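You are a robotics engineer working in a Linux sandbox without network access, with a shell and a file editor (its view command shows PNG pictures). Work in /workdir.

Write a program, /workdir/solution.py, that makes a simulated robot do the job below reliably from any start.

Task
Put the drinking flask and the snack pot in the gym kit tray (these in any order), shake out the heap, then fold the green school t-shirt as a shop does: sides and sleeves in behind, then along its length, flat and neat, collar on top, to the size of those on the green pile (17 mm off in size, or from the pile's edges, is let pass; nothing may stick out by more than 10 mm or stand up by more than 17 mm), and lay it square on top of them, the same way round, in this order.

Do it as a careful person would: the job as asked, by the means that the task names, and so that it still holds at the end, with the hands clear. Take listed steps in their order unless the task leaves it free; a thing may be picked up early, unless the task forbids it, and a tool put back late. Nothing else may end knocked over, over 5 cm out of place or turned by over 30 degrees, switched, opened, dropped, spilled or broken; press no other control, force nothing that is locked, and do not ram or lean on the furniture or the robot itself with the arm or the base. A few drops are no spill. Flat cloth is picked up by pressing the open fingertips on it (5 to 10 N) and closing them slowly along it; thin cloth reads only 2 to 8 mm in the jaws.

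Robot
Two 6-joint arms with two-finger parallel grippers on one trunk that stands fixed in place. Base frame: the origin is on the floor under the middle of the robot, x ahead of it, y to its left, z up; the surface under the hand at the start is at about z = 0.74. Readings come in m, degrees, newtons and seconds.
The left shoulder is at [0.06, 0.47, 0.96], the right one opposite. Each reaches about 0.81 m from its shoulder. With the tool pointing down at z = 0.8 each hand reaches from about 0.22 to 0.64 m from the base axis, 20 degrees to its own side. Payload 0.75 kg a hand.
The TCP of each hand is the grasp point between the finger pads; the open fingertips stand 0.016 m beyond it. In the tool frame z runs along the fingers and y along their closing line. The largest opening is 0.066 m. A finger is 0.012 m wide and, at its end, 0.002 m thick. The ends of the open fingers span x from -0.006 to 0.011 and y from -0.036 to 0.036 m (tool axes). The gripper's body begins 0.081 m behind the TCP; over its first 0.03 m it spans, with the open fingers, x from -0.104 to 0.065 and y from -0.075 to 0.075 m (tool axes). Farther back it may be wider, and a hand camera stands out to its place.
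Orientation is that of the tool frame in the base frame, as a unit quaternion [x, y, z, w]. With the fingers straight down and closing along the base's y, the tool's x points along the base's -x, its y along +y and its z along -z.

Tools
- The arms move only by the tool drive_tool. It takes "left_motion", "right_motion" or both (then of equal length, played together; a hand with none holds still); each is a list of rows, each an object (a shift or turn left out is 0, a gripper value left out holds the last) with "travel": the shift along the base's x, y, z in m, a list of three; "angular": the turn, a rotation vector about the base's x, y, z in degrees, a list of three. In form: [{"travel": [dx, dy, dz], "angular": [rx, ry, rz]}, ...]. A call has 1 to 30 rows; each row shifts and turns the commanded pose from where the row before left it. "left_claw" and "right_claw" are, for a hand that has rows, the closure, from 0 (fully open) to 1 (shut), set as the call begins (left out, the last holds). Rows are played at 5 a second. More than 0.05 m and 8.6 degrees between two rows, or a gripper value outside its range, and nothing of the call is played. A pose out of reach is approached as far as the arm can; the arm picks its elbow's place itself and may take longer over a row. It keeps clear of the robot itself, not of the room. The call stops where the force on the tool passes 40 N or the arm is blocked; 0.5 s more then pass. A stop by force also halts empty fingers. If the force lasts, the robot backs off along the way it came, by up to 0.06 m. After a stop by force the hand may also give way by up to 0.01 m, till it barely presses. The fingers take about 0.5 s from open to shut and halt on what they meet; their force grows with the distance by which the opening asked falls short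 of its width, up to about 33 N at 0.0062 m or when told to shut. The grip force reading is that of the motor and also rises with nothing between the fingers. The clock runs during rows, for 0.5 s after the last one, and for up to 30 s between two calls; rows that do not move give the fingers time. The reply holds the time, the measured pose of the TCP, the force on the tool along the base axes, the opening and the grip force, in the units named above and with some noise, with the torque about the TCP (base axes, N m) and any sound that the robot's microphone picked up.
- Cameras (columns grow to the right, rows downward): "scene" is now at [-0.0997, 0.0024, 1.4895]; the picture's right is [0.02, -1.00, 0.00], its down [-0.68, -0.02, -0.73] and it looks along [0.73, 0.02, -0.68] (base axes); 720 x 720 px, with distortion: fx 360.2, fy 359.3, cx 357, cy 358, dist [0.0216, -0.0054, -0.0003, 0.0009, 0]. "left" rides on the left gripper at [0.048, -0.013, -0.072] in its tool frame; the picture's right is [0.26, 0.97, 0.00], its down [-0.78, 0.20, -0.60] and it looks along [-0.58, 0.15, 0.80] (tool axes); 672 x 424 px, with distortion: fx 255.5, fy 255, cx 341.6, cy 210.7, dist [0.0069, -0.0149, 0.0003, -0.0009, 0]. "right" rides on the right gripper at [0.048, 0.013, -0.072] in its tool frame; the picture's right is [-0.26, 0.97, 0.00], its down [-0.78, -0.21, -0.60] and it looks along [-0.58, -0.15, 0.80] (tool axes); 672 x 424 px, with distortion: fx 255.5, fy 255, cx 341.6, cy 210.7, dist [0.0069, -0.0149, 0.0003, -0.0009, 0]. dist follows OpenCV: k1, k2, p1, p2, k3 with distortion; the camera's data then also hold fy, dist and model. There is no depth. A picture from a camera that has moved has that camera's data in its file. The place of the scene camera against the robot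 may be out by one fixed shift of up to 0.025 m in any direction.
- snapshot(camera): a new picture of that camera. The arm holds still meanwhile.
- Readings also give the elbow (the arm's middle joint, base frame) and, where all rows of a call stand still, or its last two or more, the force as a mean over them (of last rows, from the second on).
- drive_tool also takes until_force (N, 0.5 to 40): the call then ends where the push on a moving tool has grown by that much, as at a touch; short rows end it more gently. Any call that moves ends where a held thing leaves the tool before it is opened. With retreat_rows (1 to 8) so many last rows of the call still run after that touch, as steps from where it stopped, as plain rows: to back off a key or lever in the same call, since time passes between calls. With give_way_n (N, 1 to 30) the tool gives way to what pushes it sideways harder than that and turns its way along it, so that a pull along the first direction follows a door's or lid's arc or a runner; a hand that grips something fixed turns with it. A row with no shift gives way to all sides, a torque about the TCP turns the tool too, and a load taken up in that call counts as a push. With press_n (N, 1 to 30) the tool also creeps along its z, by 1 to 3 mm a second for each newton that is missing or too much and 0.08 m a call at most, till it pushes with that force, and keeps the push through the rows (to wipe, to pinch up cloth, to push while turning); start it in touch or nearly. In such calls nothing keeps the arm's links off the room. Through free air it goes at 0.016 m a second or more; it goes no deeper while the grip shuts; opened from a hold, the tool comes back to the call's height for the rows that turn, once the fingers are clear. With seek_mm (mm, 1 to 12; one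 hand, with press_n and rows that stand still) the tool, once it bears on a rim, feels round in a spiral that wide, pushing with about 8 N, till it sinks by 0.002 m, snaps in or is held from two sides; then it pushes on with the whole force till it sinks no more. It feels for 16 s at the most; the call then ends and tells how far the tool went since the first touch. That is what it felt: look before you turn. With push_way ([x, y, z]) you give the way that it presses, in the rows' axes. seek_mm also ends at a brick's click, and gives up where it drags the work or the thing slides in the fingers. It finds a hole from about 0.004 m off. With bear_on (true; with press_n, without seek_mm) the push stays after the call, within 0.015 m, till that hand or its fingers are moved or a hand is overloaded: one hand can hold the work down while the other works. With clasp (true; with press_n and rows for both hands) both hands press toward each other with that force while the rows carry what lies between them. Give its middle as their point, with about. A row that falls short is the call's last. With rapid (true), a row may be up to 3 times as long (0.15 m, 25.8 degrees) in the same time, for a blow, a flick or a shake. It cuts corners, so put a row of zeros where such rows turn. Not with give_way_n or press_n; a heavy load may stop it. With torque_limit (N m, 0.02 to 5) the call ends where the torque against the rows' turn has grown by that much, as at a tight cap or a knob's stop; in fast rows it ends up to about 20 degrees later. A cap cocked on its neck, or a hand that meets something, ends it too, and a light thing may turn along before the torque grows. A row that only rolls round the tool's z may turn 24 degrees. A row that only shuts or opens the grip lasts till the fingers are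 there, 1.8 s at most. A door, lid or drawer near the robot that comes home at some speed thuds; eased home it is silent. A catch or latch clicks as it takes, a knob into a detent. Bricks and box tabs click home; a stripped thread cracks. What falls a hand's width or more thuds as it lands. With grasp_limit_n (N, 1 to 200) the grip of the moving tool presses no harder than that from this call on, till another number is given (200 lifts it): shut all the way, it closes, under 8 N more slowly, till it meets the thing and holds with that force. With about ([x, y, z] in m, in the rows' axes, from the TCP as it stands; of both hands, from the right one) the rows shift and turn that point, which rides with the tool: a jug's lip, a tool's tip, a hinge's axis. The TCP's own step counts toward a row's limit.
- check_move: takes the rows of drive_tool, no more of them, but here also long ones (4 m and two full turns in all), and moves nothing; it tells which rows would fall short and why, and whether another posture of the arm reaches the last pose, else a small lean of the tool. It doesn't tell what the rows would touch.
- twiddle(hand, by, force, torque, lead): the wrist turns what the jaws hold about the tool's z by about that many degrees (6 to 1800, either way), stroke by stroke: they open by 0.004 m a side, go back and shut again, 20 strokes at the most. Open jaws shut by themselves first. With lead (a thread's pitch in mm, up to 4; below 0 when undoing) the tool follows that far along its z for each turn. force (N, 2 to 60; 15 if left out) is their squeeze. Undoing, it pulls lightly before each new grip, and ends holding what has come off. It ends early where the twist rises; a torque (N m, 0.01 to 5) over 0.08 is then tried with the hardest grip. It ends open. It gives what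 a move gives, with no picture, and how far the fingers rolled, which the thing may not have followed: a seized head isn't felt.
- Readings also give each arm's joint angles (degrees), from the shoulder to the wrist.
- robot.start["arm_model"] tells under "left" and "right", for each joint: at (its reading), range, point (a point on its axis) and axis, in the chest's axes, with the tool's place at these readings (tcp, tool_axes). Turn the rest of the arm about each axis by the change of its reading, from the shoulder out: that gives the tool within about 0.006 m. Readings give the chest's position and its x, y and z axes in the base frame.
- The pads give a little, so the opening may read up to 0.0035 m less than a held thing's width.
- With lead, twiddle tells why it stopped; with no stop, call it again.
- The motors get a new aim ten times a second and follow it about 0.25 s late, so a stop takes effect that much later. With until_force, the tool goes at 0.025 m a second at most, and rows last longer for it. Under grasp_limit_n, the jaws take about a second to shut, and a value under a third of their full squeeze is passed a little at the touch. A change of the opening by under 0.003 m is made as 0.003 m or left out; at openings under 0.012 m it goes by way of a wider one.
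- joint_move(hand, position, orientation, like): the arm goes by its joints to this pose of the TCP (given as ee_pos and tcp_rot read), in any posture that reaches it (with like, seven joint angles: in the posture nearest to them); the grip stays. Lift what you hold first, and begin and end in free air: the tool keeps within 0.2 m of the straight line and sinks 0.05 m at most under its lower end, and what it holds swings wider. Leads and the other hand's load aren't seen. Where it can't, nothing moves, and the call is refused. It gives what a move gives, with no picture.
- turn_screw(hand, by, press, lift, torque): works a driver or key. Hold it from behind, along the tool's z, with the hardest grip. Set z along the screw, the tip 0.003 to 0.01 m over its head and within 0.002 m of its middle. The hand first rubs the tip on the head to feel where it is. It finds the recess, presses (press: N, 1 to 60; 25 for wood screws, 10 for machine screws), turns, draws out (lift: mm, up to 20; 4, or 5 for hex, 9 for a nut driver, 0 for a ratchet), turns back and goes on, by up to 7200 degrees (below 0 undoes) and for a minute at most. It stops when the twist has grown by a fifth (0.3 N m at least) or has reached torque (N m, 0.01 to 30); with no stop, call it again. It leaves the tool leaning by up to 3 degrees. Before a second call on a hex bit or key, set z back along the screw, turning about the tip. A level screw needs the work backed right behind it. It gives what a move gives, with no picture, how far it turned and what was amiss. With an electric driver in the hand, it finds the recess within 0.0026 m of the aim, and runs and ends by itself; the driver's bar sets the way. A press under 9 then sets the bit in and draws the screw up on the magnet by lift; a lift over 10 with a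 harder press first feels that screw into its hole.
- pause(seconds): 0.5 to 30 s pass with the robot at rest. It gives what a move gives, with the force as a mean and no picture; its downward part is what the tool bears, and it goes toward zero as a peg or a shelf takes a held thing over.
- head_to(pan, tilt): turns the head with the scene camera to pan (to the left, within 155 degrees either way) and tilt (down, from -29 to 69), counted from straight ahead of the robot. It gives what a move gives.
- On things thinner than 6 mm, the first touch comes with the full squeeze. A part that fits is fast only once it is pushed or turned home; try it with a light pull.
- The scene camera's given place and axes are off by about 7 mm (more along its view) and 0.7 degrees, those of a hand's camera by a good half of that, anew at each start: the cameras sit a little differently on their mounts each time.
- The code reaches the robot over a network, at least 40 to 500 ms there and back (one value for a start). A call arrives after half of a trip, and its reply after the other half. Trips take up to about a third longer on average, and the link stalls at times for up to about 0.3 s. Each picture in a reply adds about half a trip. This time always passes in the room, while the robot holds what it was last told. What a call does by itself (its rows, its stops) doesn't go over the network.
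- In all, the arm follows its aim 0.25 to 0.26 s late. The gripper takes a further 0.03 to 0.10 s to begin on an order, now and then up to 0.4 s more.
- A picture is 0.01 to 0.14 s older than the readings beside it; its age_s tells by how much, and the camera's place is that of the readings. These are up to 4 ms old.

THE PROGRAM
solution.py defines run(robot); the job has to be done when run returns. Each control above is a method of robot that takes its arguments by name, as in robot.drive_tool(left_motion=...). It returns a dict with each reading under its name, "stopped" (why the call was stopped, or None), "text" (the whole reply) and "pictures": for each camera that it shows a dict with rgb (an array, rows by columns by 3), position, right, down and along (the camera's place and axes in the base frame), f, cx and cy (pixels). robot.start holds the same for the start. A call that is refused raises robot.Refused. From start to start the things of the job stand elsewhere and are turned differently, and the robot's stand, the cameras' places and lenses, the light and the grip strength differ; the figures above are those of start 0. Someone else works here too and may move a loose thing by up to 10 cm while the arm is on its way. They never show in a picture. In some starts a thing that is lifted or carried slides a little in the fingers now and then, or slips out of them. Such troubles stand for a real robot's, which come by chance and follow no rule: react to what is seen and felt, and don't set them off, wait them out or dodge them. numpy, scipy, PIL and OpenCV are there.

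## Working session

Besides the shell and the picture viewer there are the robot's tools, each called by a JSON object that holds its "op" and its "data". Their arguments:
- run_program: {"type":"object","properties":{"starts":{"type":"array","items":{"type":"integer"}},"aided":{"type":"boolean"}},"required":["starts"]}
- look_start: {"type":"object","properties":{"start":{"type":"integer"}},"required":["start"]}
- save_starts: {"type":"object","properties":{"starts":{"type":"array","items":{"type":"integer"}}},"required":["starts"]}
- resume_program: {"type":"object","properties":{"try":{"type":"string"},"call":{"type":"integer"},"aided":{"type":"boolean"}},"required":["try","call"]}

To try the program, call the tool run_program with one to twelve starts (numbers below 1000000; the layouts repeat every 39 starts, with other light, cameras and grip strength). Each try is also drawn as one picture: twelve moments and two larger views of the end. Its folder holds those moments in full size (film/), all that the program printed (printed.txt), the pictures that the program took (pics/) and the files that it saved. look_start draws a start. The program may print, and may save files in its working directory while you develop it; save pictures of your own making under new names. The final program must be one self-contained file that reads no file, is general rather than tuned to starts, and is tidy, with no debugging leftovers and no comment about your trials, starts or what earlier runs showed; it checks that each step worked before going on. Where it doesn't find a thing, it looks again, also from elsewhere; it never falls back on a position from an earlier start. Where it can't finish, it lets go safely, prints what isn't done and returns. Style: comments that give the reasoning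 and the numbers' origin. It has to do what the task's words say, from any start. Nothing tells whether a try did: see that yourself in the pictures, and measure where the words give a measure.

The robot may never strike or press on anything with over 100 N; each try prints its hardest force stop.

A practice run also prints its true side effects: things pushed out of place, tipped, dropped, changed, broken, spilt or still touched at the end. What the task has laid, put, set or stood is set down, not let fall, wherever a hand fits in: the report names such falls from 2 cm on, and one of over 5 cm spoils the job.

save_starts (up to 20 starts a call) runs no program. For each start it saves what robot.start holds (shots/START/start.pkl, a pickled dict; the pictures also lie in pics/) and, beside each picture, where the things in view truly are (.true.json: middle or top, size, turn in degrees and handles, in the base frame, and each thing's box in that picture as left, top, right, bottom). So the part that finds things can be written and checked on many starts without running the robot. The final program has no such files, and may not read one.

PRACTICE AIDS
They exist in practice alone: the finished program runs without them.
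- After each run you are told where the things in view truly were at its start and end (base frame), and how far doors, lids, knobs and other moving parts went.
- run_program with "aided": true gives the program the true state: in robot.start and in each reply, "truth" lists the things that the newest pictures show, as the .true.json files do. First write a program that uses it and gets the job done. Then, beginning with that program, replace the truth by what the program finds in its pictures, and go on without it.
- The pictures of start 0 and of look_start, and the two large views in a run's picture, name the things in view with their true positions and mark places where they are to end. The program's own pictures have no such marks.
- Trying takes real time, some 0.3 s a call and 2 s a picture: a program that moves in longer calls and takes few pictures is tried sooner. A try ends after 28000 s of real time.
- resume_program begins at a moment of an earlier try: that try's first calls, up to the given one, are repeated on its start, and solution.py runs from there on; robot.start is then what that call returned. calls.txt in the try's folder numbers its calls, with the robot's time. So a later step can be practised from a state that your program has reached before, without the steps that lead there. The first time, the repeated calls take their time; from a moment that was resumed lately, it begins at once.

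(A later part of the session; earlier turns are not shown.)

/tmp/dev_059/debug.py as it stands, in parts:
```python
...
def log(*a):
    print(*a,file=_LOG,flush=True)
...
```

```bash
cd /workdir/runs; for s in 100 101 102 103 104 105 106 107 108 109 111; do echo "== $s"; grep -n "PACKET\|SLID\|CHECK\|LAID\|STEER\|END \|TROUBLE\|pile" 059_start$s/log.txt | cut -c1-260; done; cat /workdir/dev/debug.py
```

```text
== 100
53:  locate pile [ 0.363 -0.291 -5.011] q=0.59
180:PACKET [0.44  0.023 3.784] 0.214 [0.183 0.182 0.183 0.184 0.186 0.187 0.188] sun [-0.101  0.003] 1222 bulge 0.0012
182:  locate pile [ 0.363 -0.291 -4.91 ] q=0.59
185:[2091|255.5] push_pile    R [ 0.363 -0.418  0.762] e=[-4 -3  7] l=26 F=[3 0 3] w=66.0
187:[2104|262.5] push_pile    R [ 0.367 -0.319  0.764] e=[  0 -15   3] l=26 F=[-3 -8 11] w=66.0
188:[2110|265.9] push_pile    R [ 0.323 -0.519  0.954] e=[-7  1 -6] l=2 F=[ 0 -1 -6] w=66.0
191:SLID [ 0.355 -0.215  1.634] to -0.212 home [ 0.363 -0.291 -4.91 ]
192:   pile []
195:PACKET [0.439 0.023 3.731] 0.214 [0.183 0.182 0.182 0.185 0.186 0.187 0.188] sun [-0.101  0.002] 1240 bulge 0.0011
202:END below [ 0.345 -0.212  1.236] goal [ 0.346 -0.213  1.236] end [ 0.278 -0.216 -0.292] span 0.139 skew -0.0
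203:[2334|286.9] lay_on_pile  L [ 0.3   -0.147  0.801] e=[ -3   1 -11] l=29 F=[ 10 -20  -2] w=4.7 R [ 0.298 -0.293  0.818] e=[-5  1  6] l=22 F=[ 9  6 -4] w=6.5
206:STEER -0.0167 0.0023 0.8 held [0.064 0.006]
207:[2370|288.9] lay_on_pile  L [ 0.287 -0.147  0.802] e=[  0   2 -14] l=29 F=[ 10 -20  -3] w=4.7 R [ 0.287 -0.291  0.808] e=[-2  0  8] l=22 F=[2 2 4] w=6.5
210:STEER -0.0042 0.0005 -0.3 held [0.064 0.005]
212:[2414|293.2] lay_on_pile  L [ 0.257 -0.121  0.871] e=[ -5   3 -24] l=27 F=[ 0 -2 -5] w=21.7 R [ 0.253 -0.321  0.88 ] e=[-11  -5   2] l=22 F=[-1  0 -6] w=21.7
216:CHECK print 1234 [ 0.007 -0.002] 0.5 beyond [-0.015 -0.017 -0.015  0.003]
217:LAID pile []
220:[2433|304.3] push_pile    R [ 0.355 -0.094  0.758] e=[-6 -3  3] l=25 F=[5 6 0] w=66.0
222:[2466|311.4] push_pile    R [ 0.349 -0.196  0.761] e=[-11   3  -5] l=25 F=[ 6 13  0] w=66.0
223:[2476|315.1] push_pile    R [ 0.323 -0.522  0.955] e=[-7 -2 -5] l=1 F=[ 1  0 -5] w=66.0
226:SLID [ 0.353 -0.304  0.421] to -0.291 home [ 0.363 -0.291 -4.91 ]
227:   pile []
232:END pile []
== 101
64:  locate pile [ 0.381 -0.299 -2.148] q=0.62
187:PACKET [  0.452   0.066 -13.953] 0.223 [0.186 0.184 0.183 0.183 0.181 0.18  0.191] sun [-0.097  0.003] 1239 bulge 0.0014
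189:  locate pile [ 0.381 -0.299 -2.106] q=0.62
192:[2157|236.3] push_pile    R [ 0.385 -0.425  0.761] e=[-1 -1  6] l=26 F=[ 3 -1  3] w=65.5
194:[2178|242.9] push_pile    R [ 0.39  -0.319  0.764] e=[  4 -15   2] l=26 F=[-4 -8 11] w=65.5
195:[2183|245.9] push_pile    R [ 0.326 -0.518  0.954] e=[-4  2 -6] l=2 F=[ 0  0 -6] w=65.5
198:SLID [ 0.377 -0.213  2.283] to -0.212 home [ 0.381 -0.299 -2.106]
199:   pile []
202:PACKET [  0.452   0.066 -14.032] 0.223 [0.186 0.184 0.183 0.182 0.181 0.18  0.191] sun [-0.097  0.003] 1239 bulge 0.0012
209:END below [ 0.365 -0.21   1.937] goal [ 0.373 -0.209  1.937] end [ 0.305 -0.218  0.425] span 0.139 skew -0.0
210:[2412|265.3] lay_on_pile  L [ 0.326 -0.147  0.799] e=[ -4   2 -13] l=28 F=[ 11 -23  -1] w=3.6 R [ 0.326 -0.292  0.814] e=[-5  4  2] l=22 F=[10  6 -4] w=5.0
213:STEER -0.0337 0.0082 0.2 held [0.081 0.003]
214:[2444|267.0] lay_on_pile  L [ 0.292 -0.141  0.801] e=[ -4   3 -17] l=28 F=[  9 -21  -3] w=3.6 R [ 0.295 -0.286  0.806] e=[-3  2  3] l=22 F=[ 9  6 -4] w=5.0
217:STEER -0.0025 0.0004 -0.7 held [0.082 0.002]
219:[2478|270.4] lay_on_pile  L [ 0.27  -0.113  0.871] e=[ -1   7 -25] l=27 F=[ 1 -2 -5] w=21.4 R [ 0.267 -0.315  0.882] e=[-7 -3  0] l=22 F=[-1  0 -6] w=22.1
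223:CHECK print 1205 [ 0.002 -0.001] -14.5 beyond [-0.019 -0.015 -0.013 -0.006]
224:LAID pile []
225:TROUBLE the shirt does not lie square on the pile
238:  locate pile [ 0.378 -0.215  1.733] q=0.51
241:[2953|303.7] push_pile    R [ 0.38  -0.091  0.753] e=[-3  0 -2] l=25 F=[5 6 2] w=65.9
243:[3059|310.4] push_pile    R [ 0.376 -0.204  0.756] e=[-7  2 -6] l=25 F=[ 9 12 -3] w=65.9
244:[3066|313.9] push_pile    R [ 0.33  -0.518  0.96 ] e=[0 2 0] l=1 F=[ 6  0 -1] w=65.9
247:SLID [ 0.378 -0.296 -5.652] to -0.299 home [ 0.381 -0.299 -2.106]
248:   pile []
358:PACKET [0.446 0.051 3.018] 0.214 [0.198 0.197 0.197 0.197 0.195 0.193 0.193] sun [-0.097  0.009] 1088 bulge 0.0019
360:  locate pile [ 0.378 -0.299 -5.505] q=0.53
363:[4151|458.1] push_pile    R [ 0.382 -0.424  0.762] e=[-1 -1  7] l=26 F=[ 2 -1  3] w=65.7
365:[4160|464.6] push_pile    R [ 0.386 -0.317  0.762] e=[  3 -13   1] l=26 F=[-6 -8 10] w=65.7
366:[4163|467.8] push_pile    R [ 0.325 -0.517  0.953] e=[-5  3 -7] l=2 F=[ 0  1 -6] w=65.7
369:SLID [ 0.368 -0.221  3.178] to -0.212 home [ 0.381 -0.299 -2.106]
370:   pile []
373:PACKET [0.445 0.051 3.063] 0.216 [0.198 0.197 0.197 0.197 0.195 0.193 0.193] sun [-0.097  0.009] 1091 bulge 0.002
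380:END below [ 0.354 -0.213  4.257] goal [ 0.359 -0.207  4.257] end [ 0.292 -0.221  3.218] span 0.154 skew 0.5
381:[4310|486.5] lay_on_pile  L [ 0.308 -0.141  0.798] e=[ -4   3 -14] l=28 F=[  9 -20  -2] w=5.3 R [ 0.32  -0.302  0.813] e=[-2  3  1] l=22 F=[ 9  6 -4] w=6.3
384:STEER -0.0273 -0.001 -0.8 held [0.073 0.012]
385:[4335|488.2] lay_on_pile  L [ 0.281 -0.144  0.8  ] e=[ -6   4 -19] l=28 F=[ 10 -19  -4] w=5.3 R [ 0.293 -0.304  0.806] e=[-1  2  2] l=22 F=[ 8  4 -5] w=6.3
388:STEER -0.0021 -0.0006 -0.9 held [0.075 0.012]
390:[4370|491.5] lay_on_pile  L [ 0.258 -0.118  0.873] e=[ -3   6 -25] l=27 F=[ 2 -3 -6] w=22.3 R [ 0.264 -0.332  0.881] e=[-6 -1 -1] l=22 F=[ 0  1 -8] w=22.3
394:CHECK print 1054 [0.001 0.004] -9.8 beyond [-0.018  0.    -0.012 -0.007]
395:LAID pile []
398:[4383|501.7] push_pile    R [ 0.368 -0.099  0.746] e=[-5 -3 -9] l=26 F=[10 14 -5] w=65.9
400:[4414|508.4] push_pile    R [ 0.365 -0.203  0.755] e=[-8  4 -8] l=25 F=[ 7 11 -3] w=65.9
401:[4422|511.9] push_pile    R [ 0.33  -0.519  0.958] e=[ 0  1 -2] l=1 F=[ 9 -2  2] w=65.9
404:SLID [ 0.366 -0.304 -7.05 ] to -0.299 home [ 0.381 -0.299 -2.106]
405:   pile []
410:END pile []
== 102
60:  locate pile [ 0.377 -0.318  1.278] q=0.59
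270:PACKET [ 0.47   0.057 -9.958] 0.223 [0.194 0.194 0.195 0.195 0.196 0.198 0.2  ] sun [-0.108 -0.002] 1420 bulge 0.0008
272:  locate pile [ 0.377 -0.318  1.247] q=0.59
275:[3559|374.4] push_pile    R [ 0.383 -0.441  0.76 ] e=[1 1 5] l=26 F=[2 0 3] w=65.9
277:[3572|381.4] push_pile    R [ 0.378 -0.306  0.758] e=[-4 -2 -1] l=26 F=[-5 -2  5] w=65.9
278:[3577|384.5] push_pile    R [ 0.329 -0.516  0.953] e=[-1  4 -7] l=2 F=[ 0  0 -6] w=65.9
281:SLID [ 0.368 -0.212  5.87 ] to -0.212 home [ 0.377 -0.318  1.247]
282:   pile []
285:PACKET [  0.47    0.058 -10.133] 0.224 [0.194 0.194 0.195 0.195 0.196 0.199 0.201] sun [-0.109 -0.003] 1416 bulge 0.0007
292:END below [ 0.358 -0.211  9.816] goal [ 0.359 -0.217  9.816] end [ 0.291 -0.227  9.225] span 0.15 skew 0.9
293:[3725|403.8] lay_on_pile  L [ 0.303 -0.146  0.797] e=[ -1   3 -15] l=28 F=[  9 -21  -2] w=3.4 R [ 0.328 -0.3    0.814] e=[-2  6  2] l=22 F=[ 8  6 -4] w=7.0
296:STEER -0.0255 0.0068 0.1 held [ 0.069 -0.007]
297:[3742|405.4] lay_on_pile  L [ 0.278 -0.145  0.802] e=[ -1   4 -18] l=28 F=[  8 -20  -4] w=3.4 R [ 0.303 -0.297  0.805] e=[-1  4  3] l=22 F=[ 9  4 -4] w=6.9
300:STEER -0.0013 -0.0007 0.0 held [ 0.069 -0.006]
302:[3810|409.0] lay_on_pile  L [ 0.25  -0.121  0.875] e=[ -1   8 -23] l=27 F=[ 0 -2 -6] w=22.4 R [ 0.28 -0.33  0.88] e=[-4 -1 -1] l=22 F=[-1  1 -6] w=21.8
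306:CHECK print 1374 [ 0.003 -0.004] -4.3 beyond [-0.009 -0.006 -0.011  0.009]
307:LAID pile []
310:[3828|420.5] push_pile    R [ 0.371 -0.088  0.759] e=[-2  0  4] l=25 F=[4 5 0] w=65.9
312:[3905|427.8] push_pile    R [ 0.367 -0.228  0.755] e=[-6 -3 -8] l=25 F=[ 8 11 -6] w=65.9
313:[3932|431.3] push_pile    R [ 0.332 -0.519  0.957] e=[ 2  1 -3] l=1 F=[ 6 -2 -2] w=65.9
316:SLID [ 0.378 -0.327 -0.867] to -0.318 home [ 0.377 -0.318  1.247]
317:   pile []
322:END pile []
== 103
53:  locate pile [ 0.375 -0.307  0.606] q=0.58
168:PACKET [ 0.48   0.036 -8.781] 0.222 [0.18  0.181 0.183 0.185 0.186 0.193 0.199] sun [-0.105 -0.002] 1350 bulge 0.002
170:  locate pile [ 0.375 -0.307  0.657] q=0.58
173:[1728|214.9] push_pile    R [ 0.38  -0.432  0.762] e=[0 0 7] l=26 F=[3 0 4] w=65.7
175:[1739|221.8] push_pile    R [ 0.381 -0.313  0.761] e=[ 2 -8  2] l=26 F=[-4 -7  6] w=65.8
176:[1744|224.8] push_pile    R [ 0.328 -0.517  0.955] e=[-2  3 -5] l=2 F=[ 0  0 -6] w=65.7
179:SLID [ 0.381 -0.211 -2.649] to -0.212 home [ 0.375 -0.307  0.657]
180:   pile []
183:PACKET [ 0.48   0.036 -8.706] 0.222 [0.18  0.181 0.184 0.185 0.186 0.193 0.199] sun [-0.105 -0.002] 1352 bulge 0.0018
190:END below [ 0.371 -0.211 -1.307] goal [ 0.372 -0.216 -1.307] end [ 0.304 -0.212 -2.075] span 0.137 skew 0.7
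191:[2013|244.2] lay_on_pile  L [ 0.33  -0.141  0.796] e=[ -2   5 -16] l=29 F=[ 13 -24  -3] w=4.3 R [ 0.325 -0.289  0.81 ] e=[-1  2 -2] l=22 F=[ 9  6 -4] w=6.7
194:STEER -0.0252 0.0017 -0.2 held [ 0.07  -0.001]
195:[2041|245.8] lay_on_pile  L [ 0.305 -0.139  0.801] e=[ -3   6 -20] l=28 F=[ 12 -22  -5] w=4.3 R [ 0.302 -0.286  0.807] e=[0 0 0] l=22 F=[ 8  5 -4] w=6.7
198:STEER -0.002 -0.0001 -0.9 held [ 0.071 -0.002]
200:[2093|249.2] lay_on_pile  L [ 0.283 -0.112  0.876] e=[ -1   7 -24] l=27 F=[-1  0 -7] w=22.3 R [ 0.272 -0.311  0.882] e=[-5 -1 -4] l=22 F=[-1  1 -7] w=21.7
204:CHECK print 1402 [0.003 0.001] -5.8 beyond [-0.023 -0.01  -0.006  0.   ]
205:LAID pile []
208:[2111|259.6] push_pile    R [ 0.384 -0.086  0.754] e=[-2  0 -1] l=25 F=[2 4 2] w=65.8
210:[2164|266.6] push_pile    R [ 0.38  -0.215  0.752] e=[ -6   0 -10] l=25 F=[ 8 11 -6] w=65.8
211:[2181|270.0] push_pile    R [ 0.331 -0.52   0.957] e=[ 1  0 -3] l=1 F=[ 8 -2  2] w=65.8
214:SLID [ 0.38  -0.309 -2.97 ] to -0.307 home [ 0.375 -0.307  0.657]
215:   pile []
220:END pile []
== 104
120:  locate pile [ 0.38  -0.305  1.7  ] q=0.60
211:PACKET [ 0.472  0.037 -6.341] 0.22 [0.193 0.194 0.194 0.195 0.196 0.195 0.199] sun [-0.107 -0.001] 1459 bulge 0.0006
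213:  locate pile [ 0.38  -0.305  1.722] q=0.60
216:[1792|281.1] push_pile    R [ 0.383 -0.434  0.762] e=[-2 -4  7] l=26 F=[1 0 3] w=65.5
218:[1804|288.2] push_pile    R [ 0.378 -0.311  0.758] e=[-7 -6 -2] l=26 F=[-7 -2  3] w=65.5
219:[1809|291.4] push_pile    R [ 0.325 -0.52   0.952] e=[-5  0 -8] l=2 F=[ 1  0 -5] w=65.5
222:SLID [ 0.385 -0.227 -2.148] to -0.212 home [ 0.38  -0.305  1.722]
223:   pile []
226:PACKET [ 0.472  0.036 -6.308] 0.22 [0.193 0.193 0.194 0.195 0.196 0.195 0.199] sun [-0.107 -0.001] 1447 bulge 0.0004
233:END below [ 0.375 -0.226 -0.182] goal [ 0.375 -0.23  -0.182] end [ 0.307 -0.23  -0.853] span 0.153 skew 0.8
234:[2104|312.1] lay_on_pile  L [ 0.327 -0.15   0.8  ] e=[ -7   4 -12] l=29 F=[ 11 -24  -3] w=5.0 R [ 0.325 -0.314  0.816] e=[-6  2  4] l=22 F=[ 9  7 -4] w=6.5
237:STEER -0.0178 0.0067 -0.3 held [ 0.067 -0.004]
238:[2140|314.1] lay_on_pile  L [ 0.31  -0.144  0.802] e=[ -6   6 -15] l=29 F=[ 10 -25  -3] w=4.7 R [ 0.307 -0.307  0.806] e=[-6  0  5] l=22 F=[ 8  7 -3] w=6.5
241:STEER -0.0028 0.0001 0.1 held [ 0.069 -0.004]
243:[2191|318.1] lay_on_pile  L [ 0.29  -0.113  0.874] e=[ -2  12 -21] l=27 F=[ 1 -1 -6] w=21.7 R [ 0.28  -0.337  0.88 ] e=[-9 -5  0] l=22 F=[ 0  2 -7] w=21.5
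247:CHECK print 1400 [ 0.006 -0.001] 0.0 beyond [-0.012 -0.01  -0.011  0.009]
248:LAID pile []
251:[2210|329.9] push_pile    R [ 0.384 -0.105  0.76 ] e=[-6 -3  5] l=24 F=[1 2 3] w=65.5
253:[2261|337.0] push_pile    R [ 0.379 -0.216  0.757] e=[-11  -3 -11] l=25 F=[ 9 12 -6] w=65.5
254:[2278|340.7] push_pile    R [ 0.324 -0.525  0.958] e=[-6 -5 -2] l=1 F=[ 9 -2  2] w=65.5
257:SLID [ 0.389 -0.314 -2.664] to -0.305 home [ 0.38  -0.305  1.722]
258:   pile []
263:END pile []
== 105
53:  locate pile [ 0.386 -0.296 -1.345] q=0.59
148:PACKET [ 0.494  0.029 -4.97 ] 0.22 [0.185 0.184 0.185 0.186 0.186 0.19  0.191] sun [-0.105  0.003] 1498 bulge 0.0009
150:  locate pile [ 0.386 -0.296 -1.303] q=0.59
153:[1712|211.1] push_pile    R [ 0.392 -0.419  0.761] e=[1 1 6] l=26 F=[ 2 -1  3] w=66.0
155:[1733|217.9] push_pile    R [ 0.395 -0.318  0.764] e=[  4 -13   2] l=26 F=[ -6 -11  13] w=66.0
156:[1738|221.1] push_pile    R [ 0.327 -0.513  0.954] e=[-3  7 -6] l=2 F=[ 0  1 -6] w=66.0
159:SLID [ 0.381 -0.214  2.85 ] to -0.212 home [ 0.386 -0.296 -1.303]
160:   pile []
163:PACKET [ 0.494  0.029 -4.899] 0.22 [0.184 0.184 0.185 0.186 0.186 0.19  0.191] sun [-0.105  0.003] 1506 bulge 0.0009
170:END below [ 0.371 -0.214  4.944] goal [ 0.372 -0.214  4.944] end [ 0.305 -0.224  4.084] span 0.138 skew 0.6
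171:[2021|241.7] lay_on_pile  L [ 0.323 -0.15   0.798] e=[ -1   5 -14] l=28 F=[ 12 -22  -1] w=6.4 R [ 0.336 -0.296  0.812] e=[1 4 0] l=22 F=[ 9  5 -4] w=6.2
174:STEER -0.0285 0.0073 -0.9 held [ 0.071 -0.002]
175:[2063|243.8] lay_on_pile  L [ 0.295 -0.146  0.8  ] e=[ -3   5 -19] l=28 F=[ 10 -21  -4] w=6.2 R [ 0.307 -0.29   0.805] e=[2 2 0] l=22 F=[ 8  4 -4] w=6.2
178:STEER -0.0006 -0.0013 -0.8 held [ 0.072 -0.001]
180:[2118|247.6] lay_on_pile  L [ 0.268 -0.121  0.872] e=[ -3   7 -26] l=27 F=[ 1 -2 -7] w=22.3 R [ 0.28  -0.319  0.88 ] e=[-3  0 -4] l=22 F=[-1  1 -7] w=22.3
184:CHECK print 1509 [0.    0.001] -3.3 beyond [-0.021 -0.017 -0.013 -0.003]
185:LAID pile []
188:[2134|258.4] push_pile    R [ 0.386 -0.092  0.749] e=[ 0 -2 -6] l=25 F=[ 6  9 -1] w=65.8
190:[2181|265.4] push_pile    R [ 0.381 -0.202  0.753] e=[-5  1 -9] l=25 F=[ 9 11 -5] w=65.8
191:[2194|269.0] push_pile    R [ 0.331 -0.524  0.96 ] e=[ 1 -4  0] l=1 F=[ 9 -2  0] w=65.8
194:SLID [ 0.38  -0.295 -6.066] to -0.296 home [ 0.386 -0.296 -1.303]
195:   pile []
200:END pile []
== 106
53:  locate pile [ 0.378 -0.309 -3.574] q=0.59
165:PACKET [ 0.464  0.031 -5.967] 0.218 [0.182 0.184 0.186 0.189 0.193 0.197 0.198] sun [-0.105 -0.006] 1317 bulge 0.002
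167:  locate pile [ 0.378 -0.309 -3.485] q=0.59
170:[1733|211.1] push_pile    R [ 0.384 -0.432  0.763] e=[1 1 8] l=25 F=[ 2 -1  4] w=66.1
172:[1746|217.8] push_pile    R [ 0.386 -0.314  0.762] e=[ 3 -9  2] l=25 F=[-6 -7  9] w=66.1
173:[1751|220.8] push_pile    R [ 0.328 -0.517  0.954] e=[-2  3 -6] l=1 F=[ 1  1 -6] w=66.1
176:SLID [ 0.387 -0.218 -8.091] to -0.212 home [ 0.378 -0.309 -3.485]
177:   pile []
180:PACKET [ 0.466  0.031 -6.033] 0.216 [0.183 0.184 0.187 0.189 0.193 0.197 0.198] sun [-0.105 -0.007] 1322 bulge 0.002
187:END below [ 0.377 -0.215 -6.855] goal [ 0.375 -0.225 -6.855] end [ 0.308 -0.213 -8.993] span 0.143 skew -0.6
188:[2020|239.8] lay_on_pile  L [ 0.344 -0.149  0.799] e=[  1  -1 -13] l=31 F=[  6 -11  -2] w=7.2 R [ 0.32  -0.295  0.815] e=[0 1 3] l=23 F=[ 9  5 -4] w=4.2
191:STEER -0.0264 -0.0033 0.4 held [0.069 0.008]
192:[2058|241.4] lay_on_pile  L [ 0.32  -0.15   0.802] e=[  3   0 -16] l=29 F=[ 13 -21  -3] w=7.2 R [ 0.294 -0.295  0.806] e=[-1  0  4] l=23 F=[ 7  3 -4] w=3.4
195:STEER 0.0006 0.0 1.1 held [0.067 0.009]
197:[2118|244.8] lay_on_pile  L [ 0.297 -0.118  0.873] e=[  0   4 -24] l=28 F=[ 1 -1 -6] w=22.0 R [ 0.263 -0.319  0.883] e=[-4 -3  2] l=22 F=[ 0  0 -6] w=21.7
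201:CHECK print 1329 [-0.003  0.01 ] -1.3 beyond [-0.02  -0.012 -0.011 -0.001]
202:LAID pile []
205:[2135|255.3] push_pile    R [ 0.392 -0.095  0.76 ] e=[ 0 -1  5] l=25 F=[2 2 3] w=66.1
207:[2194|262.3] push_pile    R [ 0.387 -0.216  0.753] e=[ -5   1 -10] l=26 F=[ 8 11 -7] w=66.1
208:[2211|265.7] push_pile    R [ 0.33  -0.52   0.958] e=[ 0  0 -2] l=1 F=[ 8 -2  1] w=66.1
211:SLID [ 0.387 -0.312 -8.36 ] to -0.309 home [ 0.378 -0.309 -3.485]
212:   pile []
217:END pile []
== 107
53:  locate pile [ 0.367 -0.303  2.155] q=0.62
232:PACKET [0.426 0.01  3.502] 0.223 [0.186 0.186 0.187 0.188 0.188 0.189 0.195] sun [-0.107  0.008] 1210 bulge 0.0016
234:  locate pile [ 0.367 -0.304  1.892] q=0.63
237:[2959|315.3] push_pile    R [ 0.37  -0.429  0.763] e=[-2  0  8] l=26 F=[ 2 -1  3] w=66.0
239:[2978|322.0] push_pile    R [ 0.378 -0.35   0.767] e=[0 0 0] l=26 F=[3 0 3] w=66.0 stopped in row 16 (right hand): the force on the tool passed its limit at 40 N (the readings are from after the stop); the commanded pose is now the measured one
240:[2985|325.3] push_pile    R [ 0.329 -0.518  0.954] e=[-1  2 -6] l=1 F=[ 1  0 -5] w=66.0
243:SLID [ 0.368 -0.239  2.154] to -0.212 home [ 0.367 -0.304  1.892]
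244:   pile []
247:[2998|329.8] push_pile    R [ 0.375 -0.365  0.759] e=[ 2 -2  4] l=25 F=[2 0 4] w=66.0
249:[3013|335.9] push_pile    R [ 0.378 -0.323  0.758] e=[0 0 0] l=25 F=[ 5  0 -1] w=66.0 stopped in row 12 (right hand): the force on the tool passed its limit at 40 N (the readings are from after the stop); the commanded pose is now the measured one
250:[3018|339.1] push_pile    R [ 0.33  -0.518  0.955] e=[ 0  2 -5] l=1 F=[ 0 -1 -6] w=66.0
253:SLID [ 0.374 -0.199  0.452] to -0.212 home [ 0.367 -0.304  1.892]
254:   pile []
257:PACKET [0.426 0.01  3.435] 0.223 [0.186 0.186 0.187 0.189 0.188 0.189 0.195] sun [-0.106  0.008] 1221 bulge 0.0017
264:END below [ 0.364 -0.197 -0.266] goal [ 0.365 -0.192 -0.266] end [ 0.297 -0.198 -2.299] span 0.139 skew -0.5
265:[3200|358.9] lay_on_pile  L [ 0.327 -0.127  0.796] e=[  2   4 -16] l=28 F=[  9 -15  -2] w=6.4 R [ 0.318 -0.277  0.811] e=[-1  1 -1] l=22 F=[ 9  5 -4] w=6.1
268:STEER -0.0245 0.0004 1.2 held [0.067 0.013]
269:[3228|360.9] lay_on_pile  L [ 0.303 -0.129  0.801] e=[  2   5 -20] l=28 F=[ 10 -21  -3] w=6.2 R [ 0.297 -0.277  0.805] e=[-1 -1 -1] l=22 F=[ 8  4 -5] w=6.1
272:STEER -0.0004 0.0001 -0.1 held [0.066 0.013]
274:[3265|364.8] lay_on_pile  L [ 0.277 -0.102  0.874] e=[  1   6 -26] l=27 F=[ 0  0 -7] w=22.4 R [ 0.267 -0.303  0.88 ] e=[-4 -3 -5] l=22 F=[ 0  0 -6] w=22.1
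278:CHECK print 1266 [ 0.002 -0.002] -0.7 beyond [-0.023 -0.002 -0.004  0.006]
279:LAID pile []
282:[3281|376.3] push_pile    R [ 0.379 -0.077  0.757] e=[-1 -2  2] l=25 F=[2 3 3] w=65.7
284:[3324|383.7] push_pile    R [ 0.373 -0.213  0.751] e=[ -6  -1 -10] l=26 F=[ 8 11 -6] w=65.7
285:[3335|387.4] push_pile    R [ 0.33  -0.523  0.959] e=[ 0 -3 -1] l=1 F=[ 8 -2  0] w=65.7
288:SLID [ 0.387 -0.328  6.817] to -0.304 home [ 0.367 -0.304  1.892]
289:   pile []
292:[3344|391.9] push_pile    R [ 0.392 -0.455  0.758] e=[ 0 -2  3] l=25 F=[ 2 -2  3] w=65.7
294:[3367|397.8] push_pile    R [ 0.391 -0.41   0.755] e=[-1 -5  0] l=25 F=[ 5 -2  0] w=65.5
295:[3383|401.1] push_pile    R [ 0.328 -0.521  0.956] e=[-2 -1 -4] l=1 F=[ 4 -1 -4] w=65.7
298:SLID [ 0.387 -0.317  5.988] to -0.304 home [ 0.367 -0.304  1.892]
299:   pile []
304:END pile []
== 108
57:  locate pile [ 0.367 -0.29  -1.049] q=0.61
171:PACKET [ 0.477  0.056 -9.269] 0.216 [0.186 0.185 0.186 0.186 0.186 0.193 0.198] sun [-0.102 -0.001] 1186 bulge 0.0018
173:  locate pile [ 0.367 -0.29  -1.164] q=0.61
176:[2068|231.1] push_pile    R [ 0.369 -0.414  0.762] e=[-3  0  7] l=26 F=[2 0 3] w=65.9
178:[2082|237.8] push_pile    R [ 0.37  -0.315  0.763] e=[ -1 -10   1] l=25 F=[-3 -7  8] w=65.9
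179:[2087|241.0] push_pile    R [ 0.324 -0.519  0.953] e=[-6  1 -7] l=2 F=[ 1  0 -5] w=65.9
182:SLID [ 0.36  -0.21   2.793] to -0.212 home [ 0.367 -0.29  -1.164]
183:   pile []
186:PACKET [ 0.477  0.057 -9.38 ] 0.217 [0.186 0.185 0.186 0.186 0.187 0.193 0.198] sun [-0.102 -0.   ] 1144 bulge 0.0018
193:END below [ 0.348 -0.206  3.782] goal [ 0.351 -0.21   3.782] end [ 0.283 -0.215  2.324] span 0.138 skew 0.0
194:[2315|260.9] lay_on_pile  L [ 0.31  -0.143  0.803] e=[ 5  2 -9] l=29 F=[  9 -21   1] w=3.2 R [ 0.305 -0.289  0.813] e=[-6  3  1] l=22 F=[ 8  6 -5] w=6.5
197:STEER -0.0266 0.0087 4.2 held [0.07  0.002]
198:[2346|262.9] lay_on_pile  L [ 0.281 -0.141  0.803] e=[  7   5 -11] l=29 F=[  8 -20  -1] w=3.2 R [ 0.286 -0.286  0.807] e=[-4  2  3] l=22 F=[ 6  4 -4] w=6.5
201:STEER -0.0025 0.0004 0.1 held [0.07  0.001]
203:[2398|267.2] lay_on_pile  L [ 0.248 -0.114  0.866] e=[  0   8 -27] l=27 F=[-1 -1 -7] w=22.3 R [ 0.259 -0.315  0.881] e=[-7 -2 -2] l=22 F=[ 0  0 -6] w=22.7
207:CHECK print 1252 [ 0.005 -0.002] -6.1 beyond [-0.016 -0.015 -0.013  0.005]
208:LAID pile []
211:[2413|277.9] push_pile    R [ 0.359 -0.086  0.751] e=[-6 -1 -4] l=25 F=[ 4  7 -1] w=65.9
213:[2447|284.9] push_pile    R [ 0.354 -0.194  0.755] e=[-11   3  -7] l=25 F=[ 7 10 -2] w=65.9
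214:[2458|288.4] push_pile    R [ 0.325 -0.519  0.958] e=[-5  1 -2] l=1 F=[ 7 -2  1] w=65.9
217:SLID [ 0.36  -0.291 -2.161] to -0.29 home [ 0.367 -0.29  -1.164]
218:   pile []
223:END pile []
== 109
53:  locate pile [ 0.369 -0.307  3.929] q=0.65
185:PACKET [0.445 0.045 3.592] 0.223 [0.183 0.18  0.178 0.179 0.182 0.183 0.182] sun [-0.11   0.001] 1311 bulge 0.0015
187:  locate pile [ 0.369 -0.307  3.929] q=0.65
190:[1891|220.8] push_pile    R [ 0.372 -0.432  0.761] e=[-2 -1  6] l=26 F=[2 0 4] w=66.0
192:[1902|227.6] push_pile    R [ 0.374 -0.313  0.762] e=[-1 -9  2] l=26 F=[-5 -6  8] w=66.0
193:[1908|230.8] push_pile    R [ 0.325 -0.518  0.953] e=[-5  2 -7] l=2 F=[ 1  0 -6] w=66.0
196:SLID [ 0.362 -0.213  8.704] to -0.212 home [ 0.369 -0.307  3.929]
197:   pile []
200:PACKET [0.445 0.045 3.571] 0.223 [0.183 0.18  0.178 0.179 0.183 0.183 0.182] sun [-0.11   0.001] 1304 bulge 0.0013
207:END below [ 0.351 -0.21   9.995] goal [ 0.349 -0.212  9.995] end [ 0.282 -0.223  7.171] span 0.138 skew -1.3
208:[2183|249.4] lay_on_pile  L [ 0.298 -0.15   0.797] e=[  0   3 -15] l=28 F=[  9 -21  -2] w=4.3 R [ 0.311 -0.295  0.813] e=[-6  2  1] l=22 F=[ 8  6 -5] w=6.9
211:STEER -0.02 0.0035 2.1 held [0.065 0.005]
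212:[2213|250.9] lay_on_pile  L [ 0.277 -0.152  0.801] e=[ -1   5 -19] l=28 F=[  9 -21  -3] w=4.3 R [ 0.295 -0.296  0.806] e=[-5  1  1] l=22 F=[ 8  4 -5] w=6.9
215:STEER -0.0008 -0.0002 -0.1 held [0.065 0.005]
217:[2253|254.3] lay_on_pile  L [ 0.247 -0.128  0.872] e=[ -3   7 -27] l=27 F=[ 0 -2 -6] w=22.1 R [ 0.271 -0.327  0.882] e=[-8 -2 -1] l=22 F=[ 0  2 -7] w=21.8
221:CHECK print 1323 [0.002 0.002] -2.3 beyond [-0.015 -0.012 -0.017 -0.011]
222:LAID pile []
225:[2268|264.9] push_pile    R [ 0.362 -0.09   0.755] e=[-4 -2  0] l=25 F=[4 5 1] w=66.0
227:[2309|271.9] push_pile    R [ 0.358 -0.215  0.754] e=[-8 -1 -8] l=25 F=[ 7 11 -5] w=66.0
228:[2322|275.3] push_pile    R [ 0.328 -0.521  0.959] e=[-2 -1 -1] l=1 F=[ 8 -2  0] w=66.0
231:SLID [ 0.368 -0.31   3.679] to -0.307 home [ 0.369 -0.307  3.929]
232:   pile []
237:END pile []
== 111
60:  locate pile [ 0.38  -0.298 -0.834] q=0.59
166:PACKET [ 0.464  0.058 -9.018] 0.229 [0.184 0.181 0.182 0.184 0.186 0.191 0.19 ] sun [-0.114 -0.013] 1411 bulge 0.002
168:  locate pile [ 0.38  -0.298 -1.212] q=0.59
171:[1568|203.6] push_pile    R [ 0.384 -0.423  0.762] e=[-1 -1  7] l=26 F=[ 3 -1  3] w=65.9
173:[1580|210.0] push_pile    R [ 0.379 -0.309  0.759] e=[-6 -4  0] l=26 F=[-5 -4  4] w=65.9
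174:[1586|213.0] push_pile    R [ 0.327 -0.518  0.953] e=[-3  2 -7] l=2 F=[ 0 -1 -7] w=65.9
177:SLID [ 0.378 -0.219  0.557] to -0.212 home [ 0.38  -0.298 -1.212]
178:   pile []
181:PACKET [ 0.465  0.058 -8.758] 0.228 [0.185 0.182 0.183 0.184 0.186 0.189 0.19 ] sun [-0.113 -0.012] 1390 bulge 0.002
188:END below [ 0.367 -0.219  2.491] goal [ 0.366 -0.234  2.491] end [ 0.297 -0.227  0.515] span 0.14 skew -0.5
189:[1826|231.7] lay_on_pile  L [ 0.315 -0.154  0.796] e=[ -6   3 -16] l=28 F=[ 12 -24  -4] w=5.1 R [ 0.319 -0.303  0.816] e=[-4  2  4] l=23 F=[ 8  5 -4] w=6.2
192:STEER -0.0182 0.0102 -0.9 held [ 0.067 -0.017]
193:[1860|233.0] lay_on_pile  L [ 0.299 -0.144  0.802] e=[ -6   5 -19] l=28 F=[ 10 -23  -4] w=5.1 R [ 0.302 -0.292  0.807] e=[-3  2  6] l=23 F=[ 7  5 -2] w=6.2
196:STEER -0.0019 -0.0009 -0.4 held [ 0.067 -0.017]
198:[1918|236.2] lay_on_pile  L [ 0.277 -0.118  0.876] e=[ -4   7 -24] l=27 F=[ 2 -4 -6] w=21.8 R [ 0.274 -0.32   0.881] e=[-5 -2  1] l=22 F=[-1  0 -6] w=22.2
202:CHECK print 1484 [ 0.003 -0.005] -9.5 beyond [-0.013 -0.014 -0.015  0.003]
203:LAID pile []
206:[1934|246.0] push_pile    R [ 0.38  -0.095  0.76 ] e=[-3 -1  5] l=24 F=[2 2 3] w=65.9
208:[1985|252.6] push_pile    R [ 0.376 -0.207  0.756] e=[ -7  -1 -10] l=25 F=[ 9 10 -5] w=65.9
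209:[1996|256.0] push_pile    R [ 0.329 -0.52   0.958] e=[-1  0 -2] l=1 F=[ 7 -2  0] w=65.9
212:SLID [ 0.379 -0.304 -5.425] to -0.298 home [ 0.38  -0.298 -1.212]
213:   pile []
218:END pile []

# ---- development only
import os, time, pickle, sys
START=int(os.getcwd().split('start')[-1].split('_')[0]) if 'start' in os.path.basename(os.getcwd()) else 0
_T0=time.time(); _LOG=open('log.txt','a') if 'runs' in os.getcwd() else sys.stdout
TRUTH=[None]; PICS=[]
def log(*a):
    print(*a,file=_LOG,flush=True)
def truth(name='green school t-shirt'):
    t=[x for x in (TRUTH[0] or []) if x['name']==name]
    return t[0] if t else None
_move=Arms.move; _pic=Arms.picture; _NCALL=[0]
def _caller():
    f=sys._getframe(2)
    while f.f_code.co_name in('go','carry','follow'): f=f.f_back
    return f
def _lmove(s,paths,*a,**k):
    stop=_move(s,paths,*a,**k); r=s.reply
    o='[%4.0f|%5.1f] %s'%(time.time()-_T0,r['clock'],(_caller()).f_code.co_name[:12].ljust(12))
    for h in paths:
        z=s.turn(h).apply(UP)
        o+=' %s %s e=%s l=%.0f F=%s w=%.1f'%(h[0].upper(),np.round(s.tip(h),3),np.round((s.tip(h)-s.aim[h][0])*1000).astype(int),np.degrees(np.arccos(min(-z[2],1))),np.round(r[h+'_contact_force']).astype(int),r[h+'_width']*1000)
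    ex=[l for l in r['text'].split('\n') if not l.startswith(('left_','right_','clock','chest','head','left joints allow','right joints allow','stops so far'))]
    log(o,*ex); _state(s)
    return stop
def _lpic(s,camera):
    r=s.robot.snapshot(camera=camera); TRUTH[0]=r.get('truth') or TRUTH[0]; t=truth()
    f=sorted(x for x in os.listdir('pics') if x.endswith(camera+'.png'))
    f=f[-1] if f else '?'
    log('  pic',f,*((t['own_corners'],t.get('neck'),'open',t['lies_open'],'top',t['top_z']) if t and camera=='scene' else ()))
    PICS.append(dict(file=f,reply={k:v for k,v in s.reply.items() if k not in('pictures','truth')},truth=TRUTH[0],aim={h:(s.aim[h][0],s.aim[h][1].as_quat()) for h in HANDS},wish={h:s.wish[h].as_quat() for h in HANDS}))
    pickle.dump(PICS,open('pics.pkl','wb')); _state(s)
    return r['pictures'][camera]
Arms.move=_lmove; Arms.picture=_lpic

_locate=locate
def locate(view,balance,name,near,within):
    p,q=_locate(view,balance,name,near,within)
    N={'pot':'snack pot','flask':'drinking flask','tray':'gym kit tray','pile':'folded green t-shirt'}
    t=truth(N.get(name))
    log('  locate',name,np.round(p,3),'q=%.2f'%q,*(('err',np.round((p[:2]-t['centre'][:2])*1000)) if t else ()))
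    return p,q
def guarded(f):
    def run(robot):
        try: f(robot)
        except Exception as e:
            import traceback; log(traceback.format_exc()); print('ERR',repr(e)[:100])
    return run
def resumed(robot,run_dir):
    """dev: a Bench in the state of an earlier run at this moment"""
    d='/workdir/runs/'+run_dir; now=robot.start['clock']; log('resume at',now,sorted(robot.start)[:4])
    b=Bench(robot)
    b.fix,b.offset,b.balance,b.hand_balance,b.mount=(pickle.load(open(d+"/cal.pkl","rb"))+(0,))[:5]
    pickle.dump((b.fix,b.offset,b.balance,b.hand_balance),open('cal.pkl','wb'))
    if os.path.exists(d+'/pile.pkl'): b.pile=pickle.load(open(d+'/pile.pkl','rb')); pickle.dump(b.pile,open('pile.pkl','wb'))
    if os.path.exists(d+'/states.pkl'): S=pickle.load(open(d+'/states.pkl','rb'))
    else: S=[dict(p,clock=p['reply']['clock']) for p in pickle.load(open(d+'/pics.pkl','rb'))]
    p=[p for p in S if p['clock']<=now+0.05][-1]
    for h in HANDS:
        b.aim[h]=(p['aim'][h][0],Rotation.from_quat(p['aim'][h][1])); b.wish[h]=Rotation.from_quat(p['wish'][h]) if 'wish' in p else b.aim[h][1]
    STATES.append(p)
    return b
STATES=[]
def _state(s):
    STATES.append(dict(clock=s.reply['clock'],aim={h:(s.aim[h][0],s.aim[h][1].as_quat()) for h in HANDS},wish={h:s.wish[h].as_quat() for h in HANDS}))
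    pickle.dump(STATES,open('states.pkl','wb'))
def pile_truth(tag):
    for t in TRUTH[0] or []:
        if t['name']=='green school t-shirt': log(tag,'shirt',t['centre'],t['corners'],t['top_z'])
    log(tag,'pile',[(t['centre'],t['yaw']) for t in TRUTH[0] or [] if t['name']=='folded green t-shirt'])

def inspect(b):
    b.go({'right':[(at(b.pile[:2]+(-0.01,-0.013),0.27),tool(0,-22)),(None,None),(None,None)]},claw=0); b.picture('right')
    b.park(['right']); b.look(); pile_truth('END')
```

```bash
cd /workdir/runs; ls 059_start110 | head -30; nproc; python3 - <<'E'
import re,glob
for d in sorted(glob.glob('/workdir/runs/05[4-9]_start*')):
    try: L=open(d+'/log.txt').read().split('\n')
    except: continue
    for i,l in enumerate(L):
        if 'push_pile ' in l and i+2<len(L) and 'press' in L[i+1] and 'push_pile' in L[i+2]:
            def g(l):
                m=re.search(r'R \[(.*?)\] e=\[(.*?)\] l=(\d+) F=\[(.*?)\]',l); return [float(x) for x in m[1].split()],[int(x) for x in m[2].split()],[int(x) for x in m[4].split()]
            a,b,c=g(l),g(L[i+1]),g(L[i+2])
            back=c[0][1]<a[0][1]
            print(d[-12:],'BACK' if back else 'OUT ','y0 %.3f ground %.3f Fp %s'%(b[0][1],b[0][2],b[2]),'end y %.3f over %.0f'%(c[0][1],1000*(c[0][2]-b[0][2])),'e',c[1],'F',c[2],'STOP' if 'stopped' in L[i+2] else '')
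E
```

```text
cal.pkl
calls.txt
film
film.png
log.txt
pics
pics.pkl
printed.txt
solution.py
states.pkl
2
/056_start30 OUT  y0 -0.414 ground 0.752 Fp [-3, -2, 10] end y -0.317 over 11 e [1, -12, 1] F [-5, -8, 12] 
/056_start30 BACK y0 -0.091 ground 0.742 Fp [-3, -4, 9] end y -0.197 over 13 e [-10, 0, -8] F [6, 11, -4] 
/056_start32 OUT  y0 -0.428 ground 0.748 Fp [1, -1, 4] end y -0.310 over 12 e [5, -6, 2] F [-4, -6, 7] 
/056_start32 BACK y0 -0.089 ground 0.744 Fp [-1, 1, 8] end y -0.212 over 13 e [-4, 3, -8] F [7, 10, -4] 
/056_start34 OUT  y0 -0.429 ground 0.751 Fp [1, 0, 4] end y -0.378 over 11 e [0, 0, 0] F [-1, 0, -2] STOP
/056_start34 OUT  y0 -0.411 ground 0.753 Fp [0, -2, 7] end y -0.341 over 11 e [0, 0, 0] F [1, 2, 0] STOP
/056_start34 OUT  y0 -0.374 ground 0.753 Fp [2, -1, 6] end y -0.310 over 11 e [0, 0, 0] F [2, 0, 0] STOP
/056_start34 BACK y0 -0.098 ground 0.743 Fp [-5, -7, 9] end y -0.212 over 12 e [-5, -1, -10] F [7, 10, -6] 
/056_start47 OUT  y0 -0.432 ground 0.747 Fp [2, -1, 4] end y -0.312 over 13 e [-1, -7, 3] F [-4, -5, 7] 
/056_start47 BACK y0 -0.099 ground 0.748 Fp [-7, -8, 7] end y -0.217 over 14 e [-8, 0, -7] F [7, 10, -5] 
/056_start49 OUT  y0 -0.447 ground 0.749 Fp [0, 0, 4] end y -0.336 over 12 e [0, 0, 0] F [1, 0, 0] STOP
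/056_start49 OUT  y0 -0.368 ground 0.751 Fp [0, -2, 10] end y -0.297 over 11 e [1, -8, 1] F [-5, -6, 9] 
/056_start49 BACK y0 -0.084 ground 0.742 Fp [-8, -10, 7] end y -0.231 over 14 e [-5, -1, -7] F [7, 9, -5] 
/056_start50 OUT  y0 -0.428 ground 0.751 Fp [0, 0, 4] end y -0.314 over 12 e [1, -10, 2] F [-4, -6, 7] 
/056_start50 BACK y0 -0.095 ground 0.742 Fp [-4, -6, 9] end y -0.213 over 13 e [-8, -4, -9] F [8, 10, -6] 
/056_start52 OUT  y0 -0.429 ground 0.750 Fp [-1, 0, 4] end y -0.312 over 13 e [-2, -8, 3] F [-5, -6, 9] 
/056_start52 BACK y0 -0.088 ground 0.738 Fp [-5, -6, 5] end y -0.210 over 18 e [-12, 3, -2] F [8, 12, -3] 
/056_start54 OUT  y0 -0.425 ground 0.751 Fp [0, 0, 4] end y -0.324 over 13 e [0, 0, 0] F [-1, 0, 1] STOP
/056_start54 OUT  y0 -0.359 ground 0.753 Fp [1, -2, 5] end y -0.304 over 12 e [2, -11, 2] F [-5, -9, 12] 
/056_start54 BACK y0 -0.093 ground 0.743 Fp [-2, -2, 8] end y -0.211 over 16 e [-5, -4, -5] F [6, 10, -5] 
/056_start64 OUT  y0 -0.430 ground 0.748 Fp [1, -1, 4] end y -0.357 over 13 e [0, 0, 0] F [2, 0, 0] STOP
/056_start64 OUT  y0 -0.381 ground 0.749 Fp [-1, -3, 13] end y -0.300 over 11 e [5, -12, 1] F [-4, -8, 8] 
/057_start64 OUT  y0 -0.431 ground 0.751 Fp [1, -1, 3] end y -0.316 over 13 e [4, -11, 3] F [-3, -8, 10] 
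/057_start64 BACK y0 -0.093 ground 0.740 Fp [-1, 0, 9] end y -0.216 over 12 e [-7, -2, -9] F [9, 11, -6] 
059_start100 OUT  y0 -0.418 ground 0.751 Fp [0, -2, 7] end y -0.319 over 13 e [0, -15, 3] F [-3, -8, 11] 
059_start100 BACK y0 -0.093 ground 0.745 Fp [0, 1, 7] end y -0.196 over 16 e [-11, 3, -5] F [6, 13, 0] 
059_start101 OUT  y0 -0.424 ground 0.752 Fp [-2, -1, 8] end y -0.319 over 12 e [4, -15, 2] F [-4, -8, 11] 
059_start101 BACK y0 -0.093 ground 0.741 Fp [-4, -6, 9] end y -0.204 over 15 e [-7, 2, -6] F [9, 12, -3] 
059_start101 OUT  y0 -0.424 ground 0.751 Fp [-1, -3, 10] end y -0.317 over 11 e [3, -13, 1] F [-6, -8, 10] 
059_start101 BACK y0 -0.097 ground 0.742 Fp [-7, -10, 9] end y -0.203 over 13 e [-8, 4, -8] F [7, 11, -3] 
059_start102 OUT  y0 -0.441 ground 0.749 Fp [-1, -1, 9] end y -0.306 over 9 e [-4, -2, -1] F [-5, -2, 5] 
059_start102 BACK y0 -0.089 ground 0.742 Fp [-2, -4, 8] end y -0.228 over 13 e [-6, -3, -8] F [8, 11, -6] 
059_start103 OUT  y0 -0.432 ground 0.749 Fp [1, -1, 4] end y -0.313 over 12 e [2, -8, 2] F [-4, -7, 6] 
059_start103 BACK y0 -0.086 ground 0.741 Fp [-6, -5, 10] end y -0.215 over 11 e [-6, 0, -10] F [8, 11, -6] 
059_start104 OUT  y0 -0.433 ground 0.750 Fp [2, -1, 4] end y -0.311 over 8 e [-7, -6, -2] F [-7, -2, 3] 
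059_start104 BACK y0 -0.106 ground 0.746 Fp [0, 1, 10] end y -0.216 over 11 e [-11, -3, -11] F [9, 12, -6] 
059_start105 OUT  y0 -0.419 ground 0.752 Fp [-1, -1, 8] end y -0.318 over 12 e [4, -13, 2] F [-6, -11, 13] 
059_start105 BACK y0 -0.092 ground 0.741 Fp [-9, -11, 8] end y -0.202 over 12 e [-5, 1, -9] F [9, 11, -5] 
059_start106 OUT  y0 -0.432 ground 0.750 Fp [0, -1, 4] end y -0.314 over 12 e [3, -9, 2] F [-6, -7, 9] 
059_start106 BACK y0 -0.096 ground 0.742 Fp [-8, -10, 10] end y -0.216 over 11 e [-5, 1, -10] F [8, 11, -7] 
059_start107 OUT  y0 -0.428 ground 0.751 Fp [0, 0, 4] end y -0.350 over 16 e [0, 0, 0] F [3, 0, 3] STOP
059_start107 OUT  y0 -0.365 ground 0.747 Fp [-4, -1, 10] end y -0.323 over 11 e [0, 0, 0] F [5, 0, -1] STOP
059_start107 BACK y0 -0.079 ground 0.739 Fp [-8, -11, 10] end y -0.213 over 12 e [-6, -1, -10] F [8, 11, -6] 
059_start107 OUT  y0 -0.455 ground 0.746 Fp [2, -1, 5] end y -0.410 over 9 e [-1, -5, 0] F [5, -2, 0] 
059_start108 OUT  y0 -0.415 ground 0.752 Fp [-1, 0, 10] end y -0.315 over 11 e [-1, -10, 1] F [-3, -7, 8] 
059_start108 BACK y0 -0.086 ground 0.742 Fp [-6, -8, 10] end y -0.194 over 13 e [-11, 3, -7] F [7, 10, -2] 
059_start109 OUT  y0 -0.432 ground 0.749 Fp [1, -1, 4] end y -0.313 over 13 e [-1, -9, 2] F [-5, -6, 8] 
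059_start109 BACK y0 -0.090 ground 0.741 Fp [-6, -5, 9] end y -0.215 over 13 e [-8, -1, -8] F [7, 11, -5] 
059_start111 OUT  y0 -0.423 ground 0.749 Fp [1, 0, 5] end y -0.309 over 10 e [-6, -4, 0] F [-5, -4, 4] 
059_start111 BACK y0 -0.096 ground 0.745 Fp [-4, -4, 8] end y -0.207 over 11 e [-7, -1, -10] F [9, 10, -5] 
```

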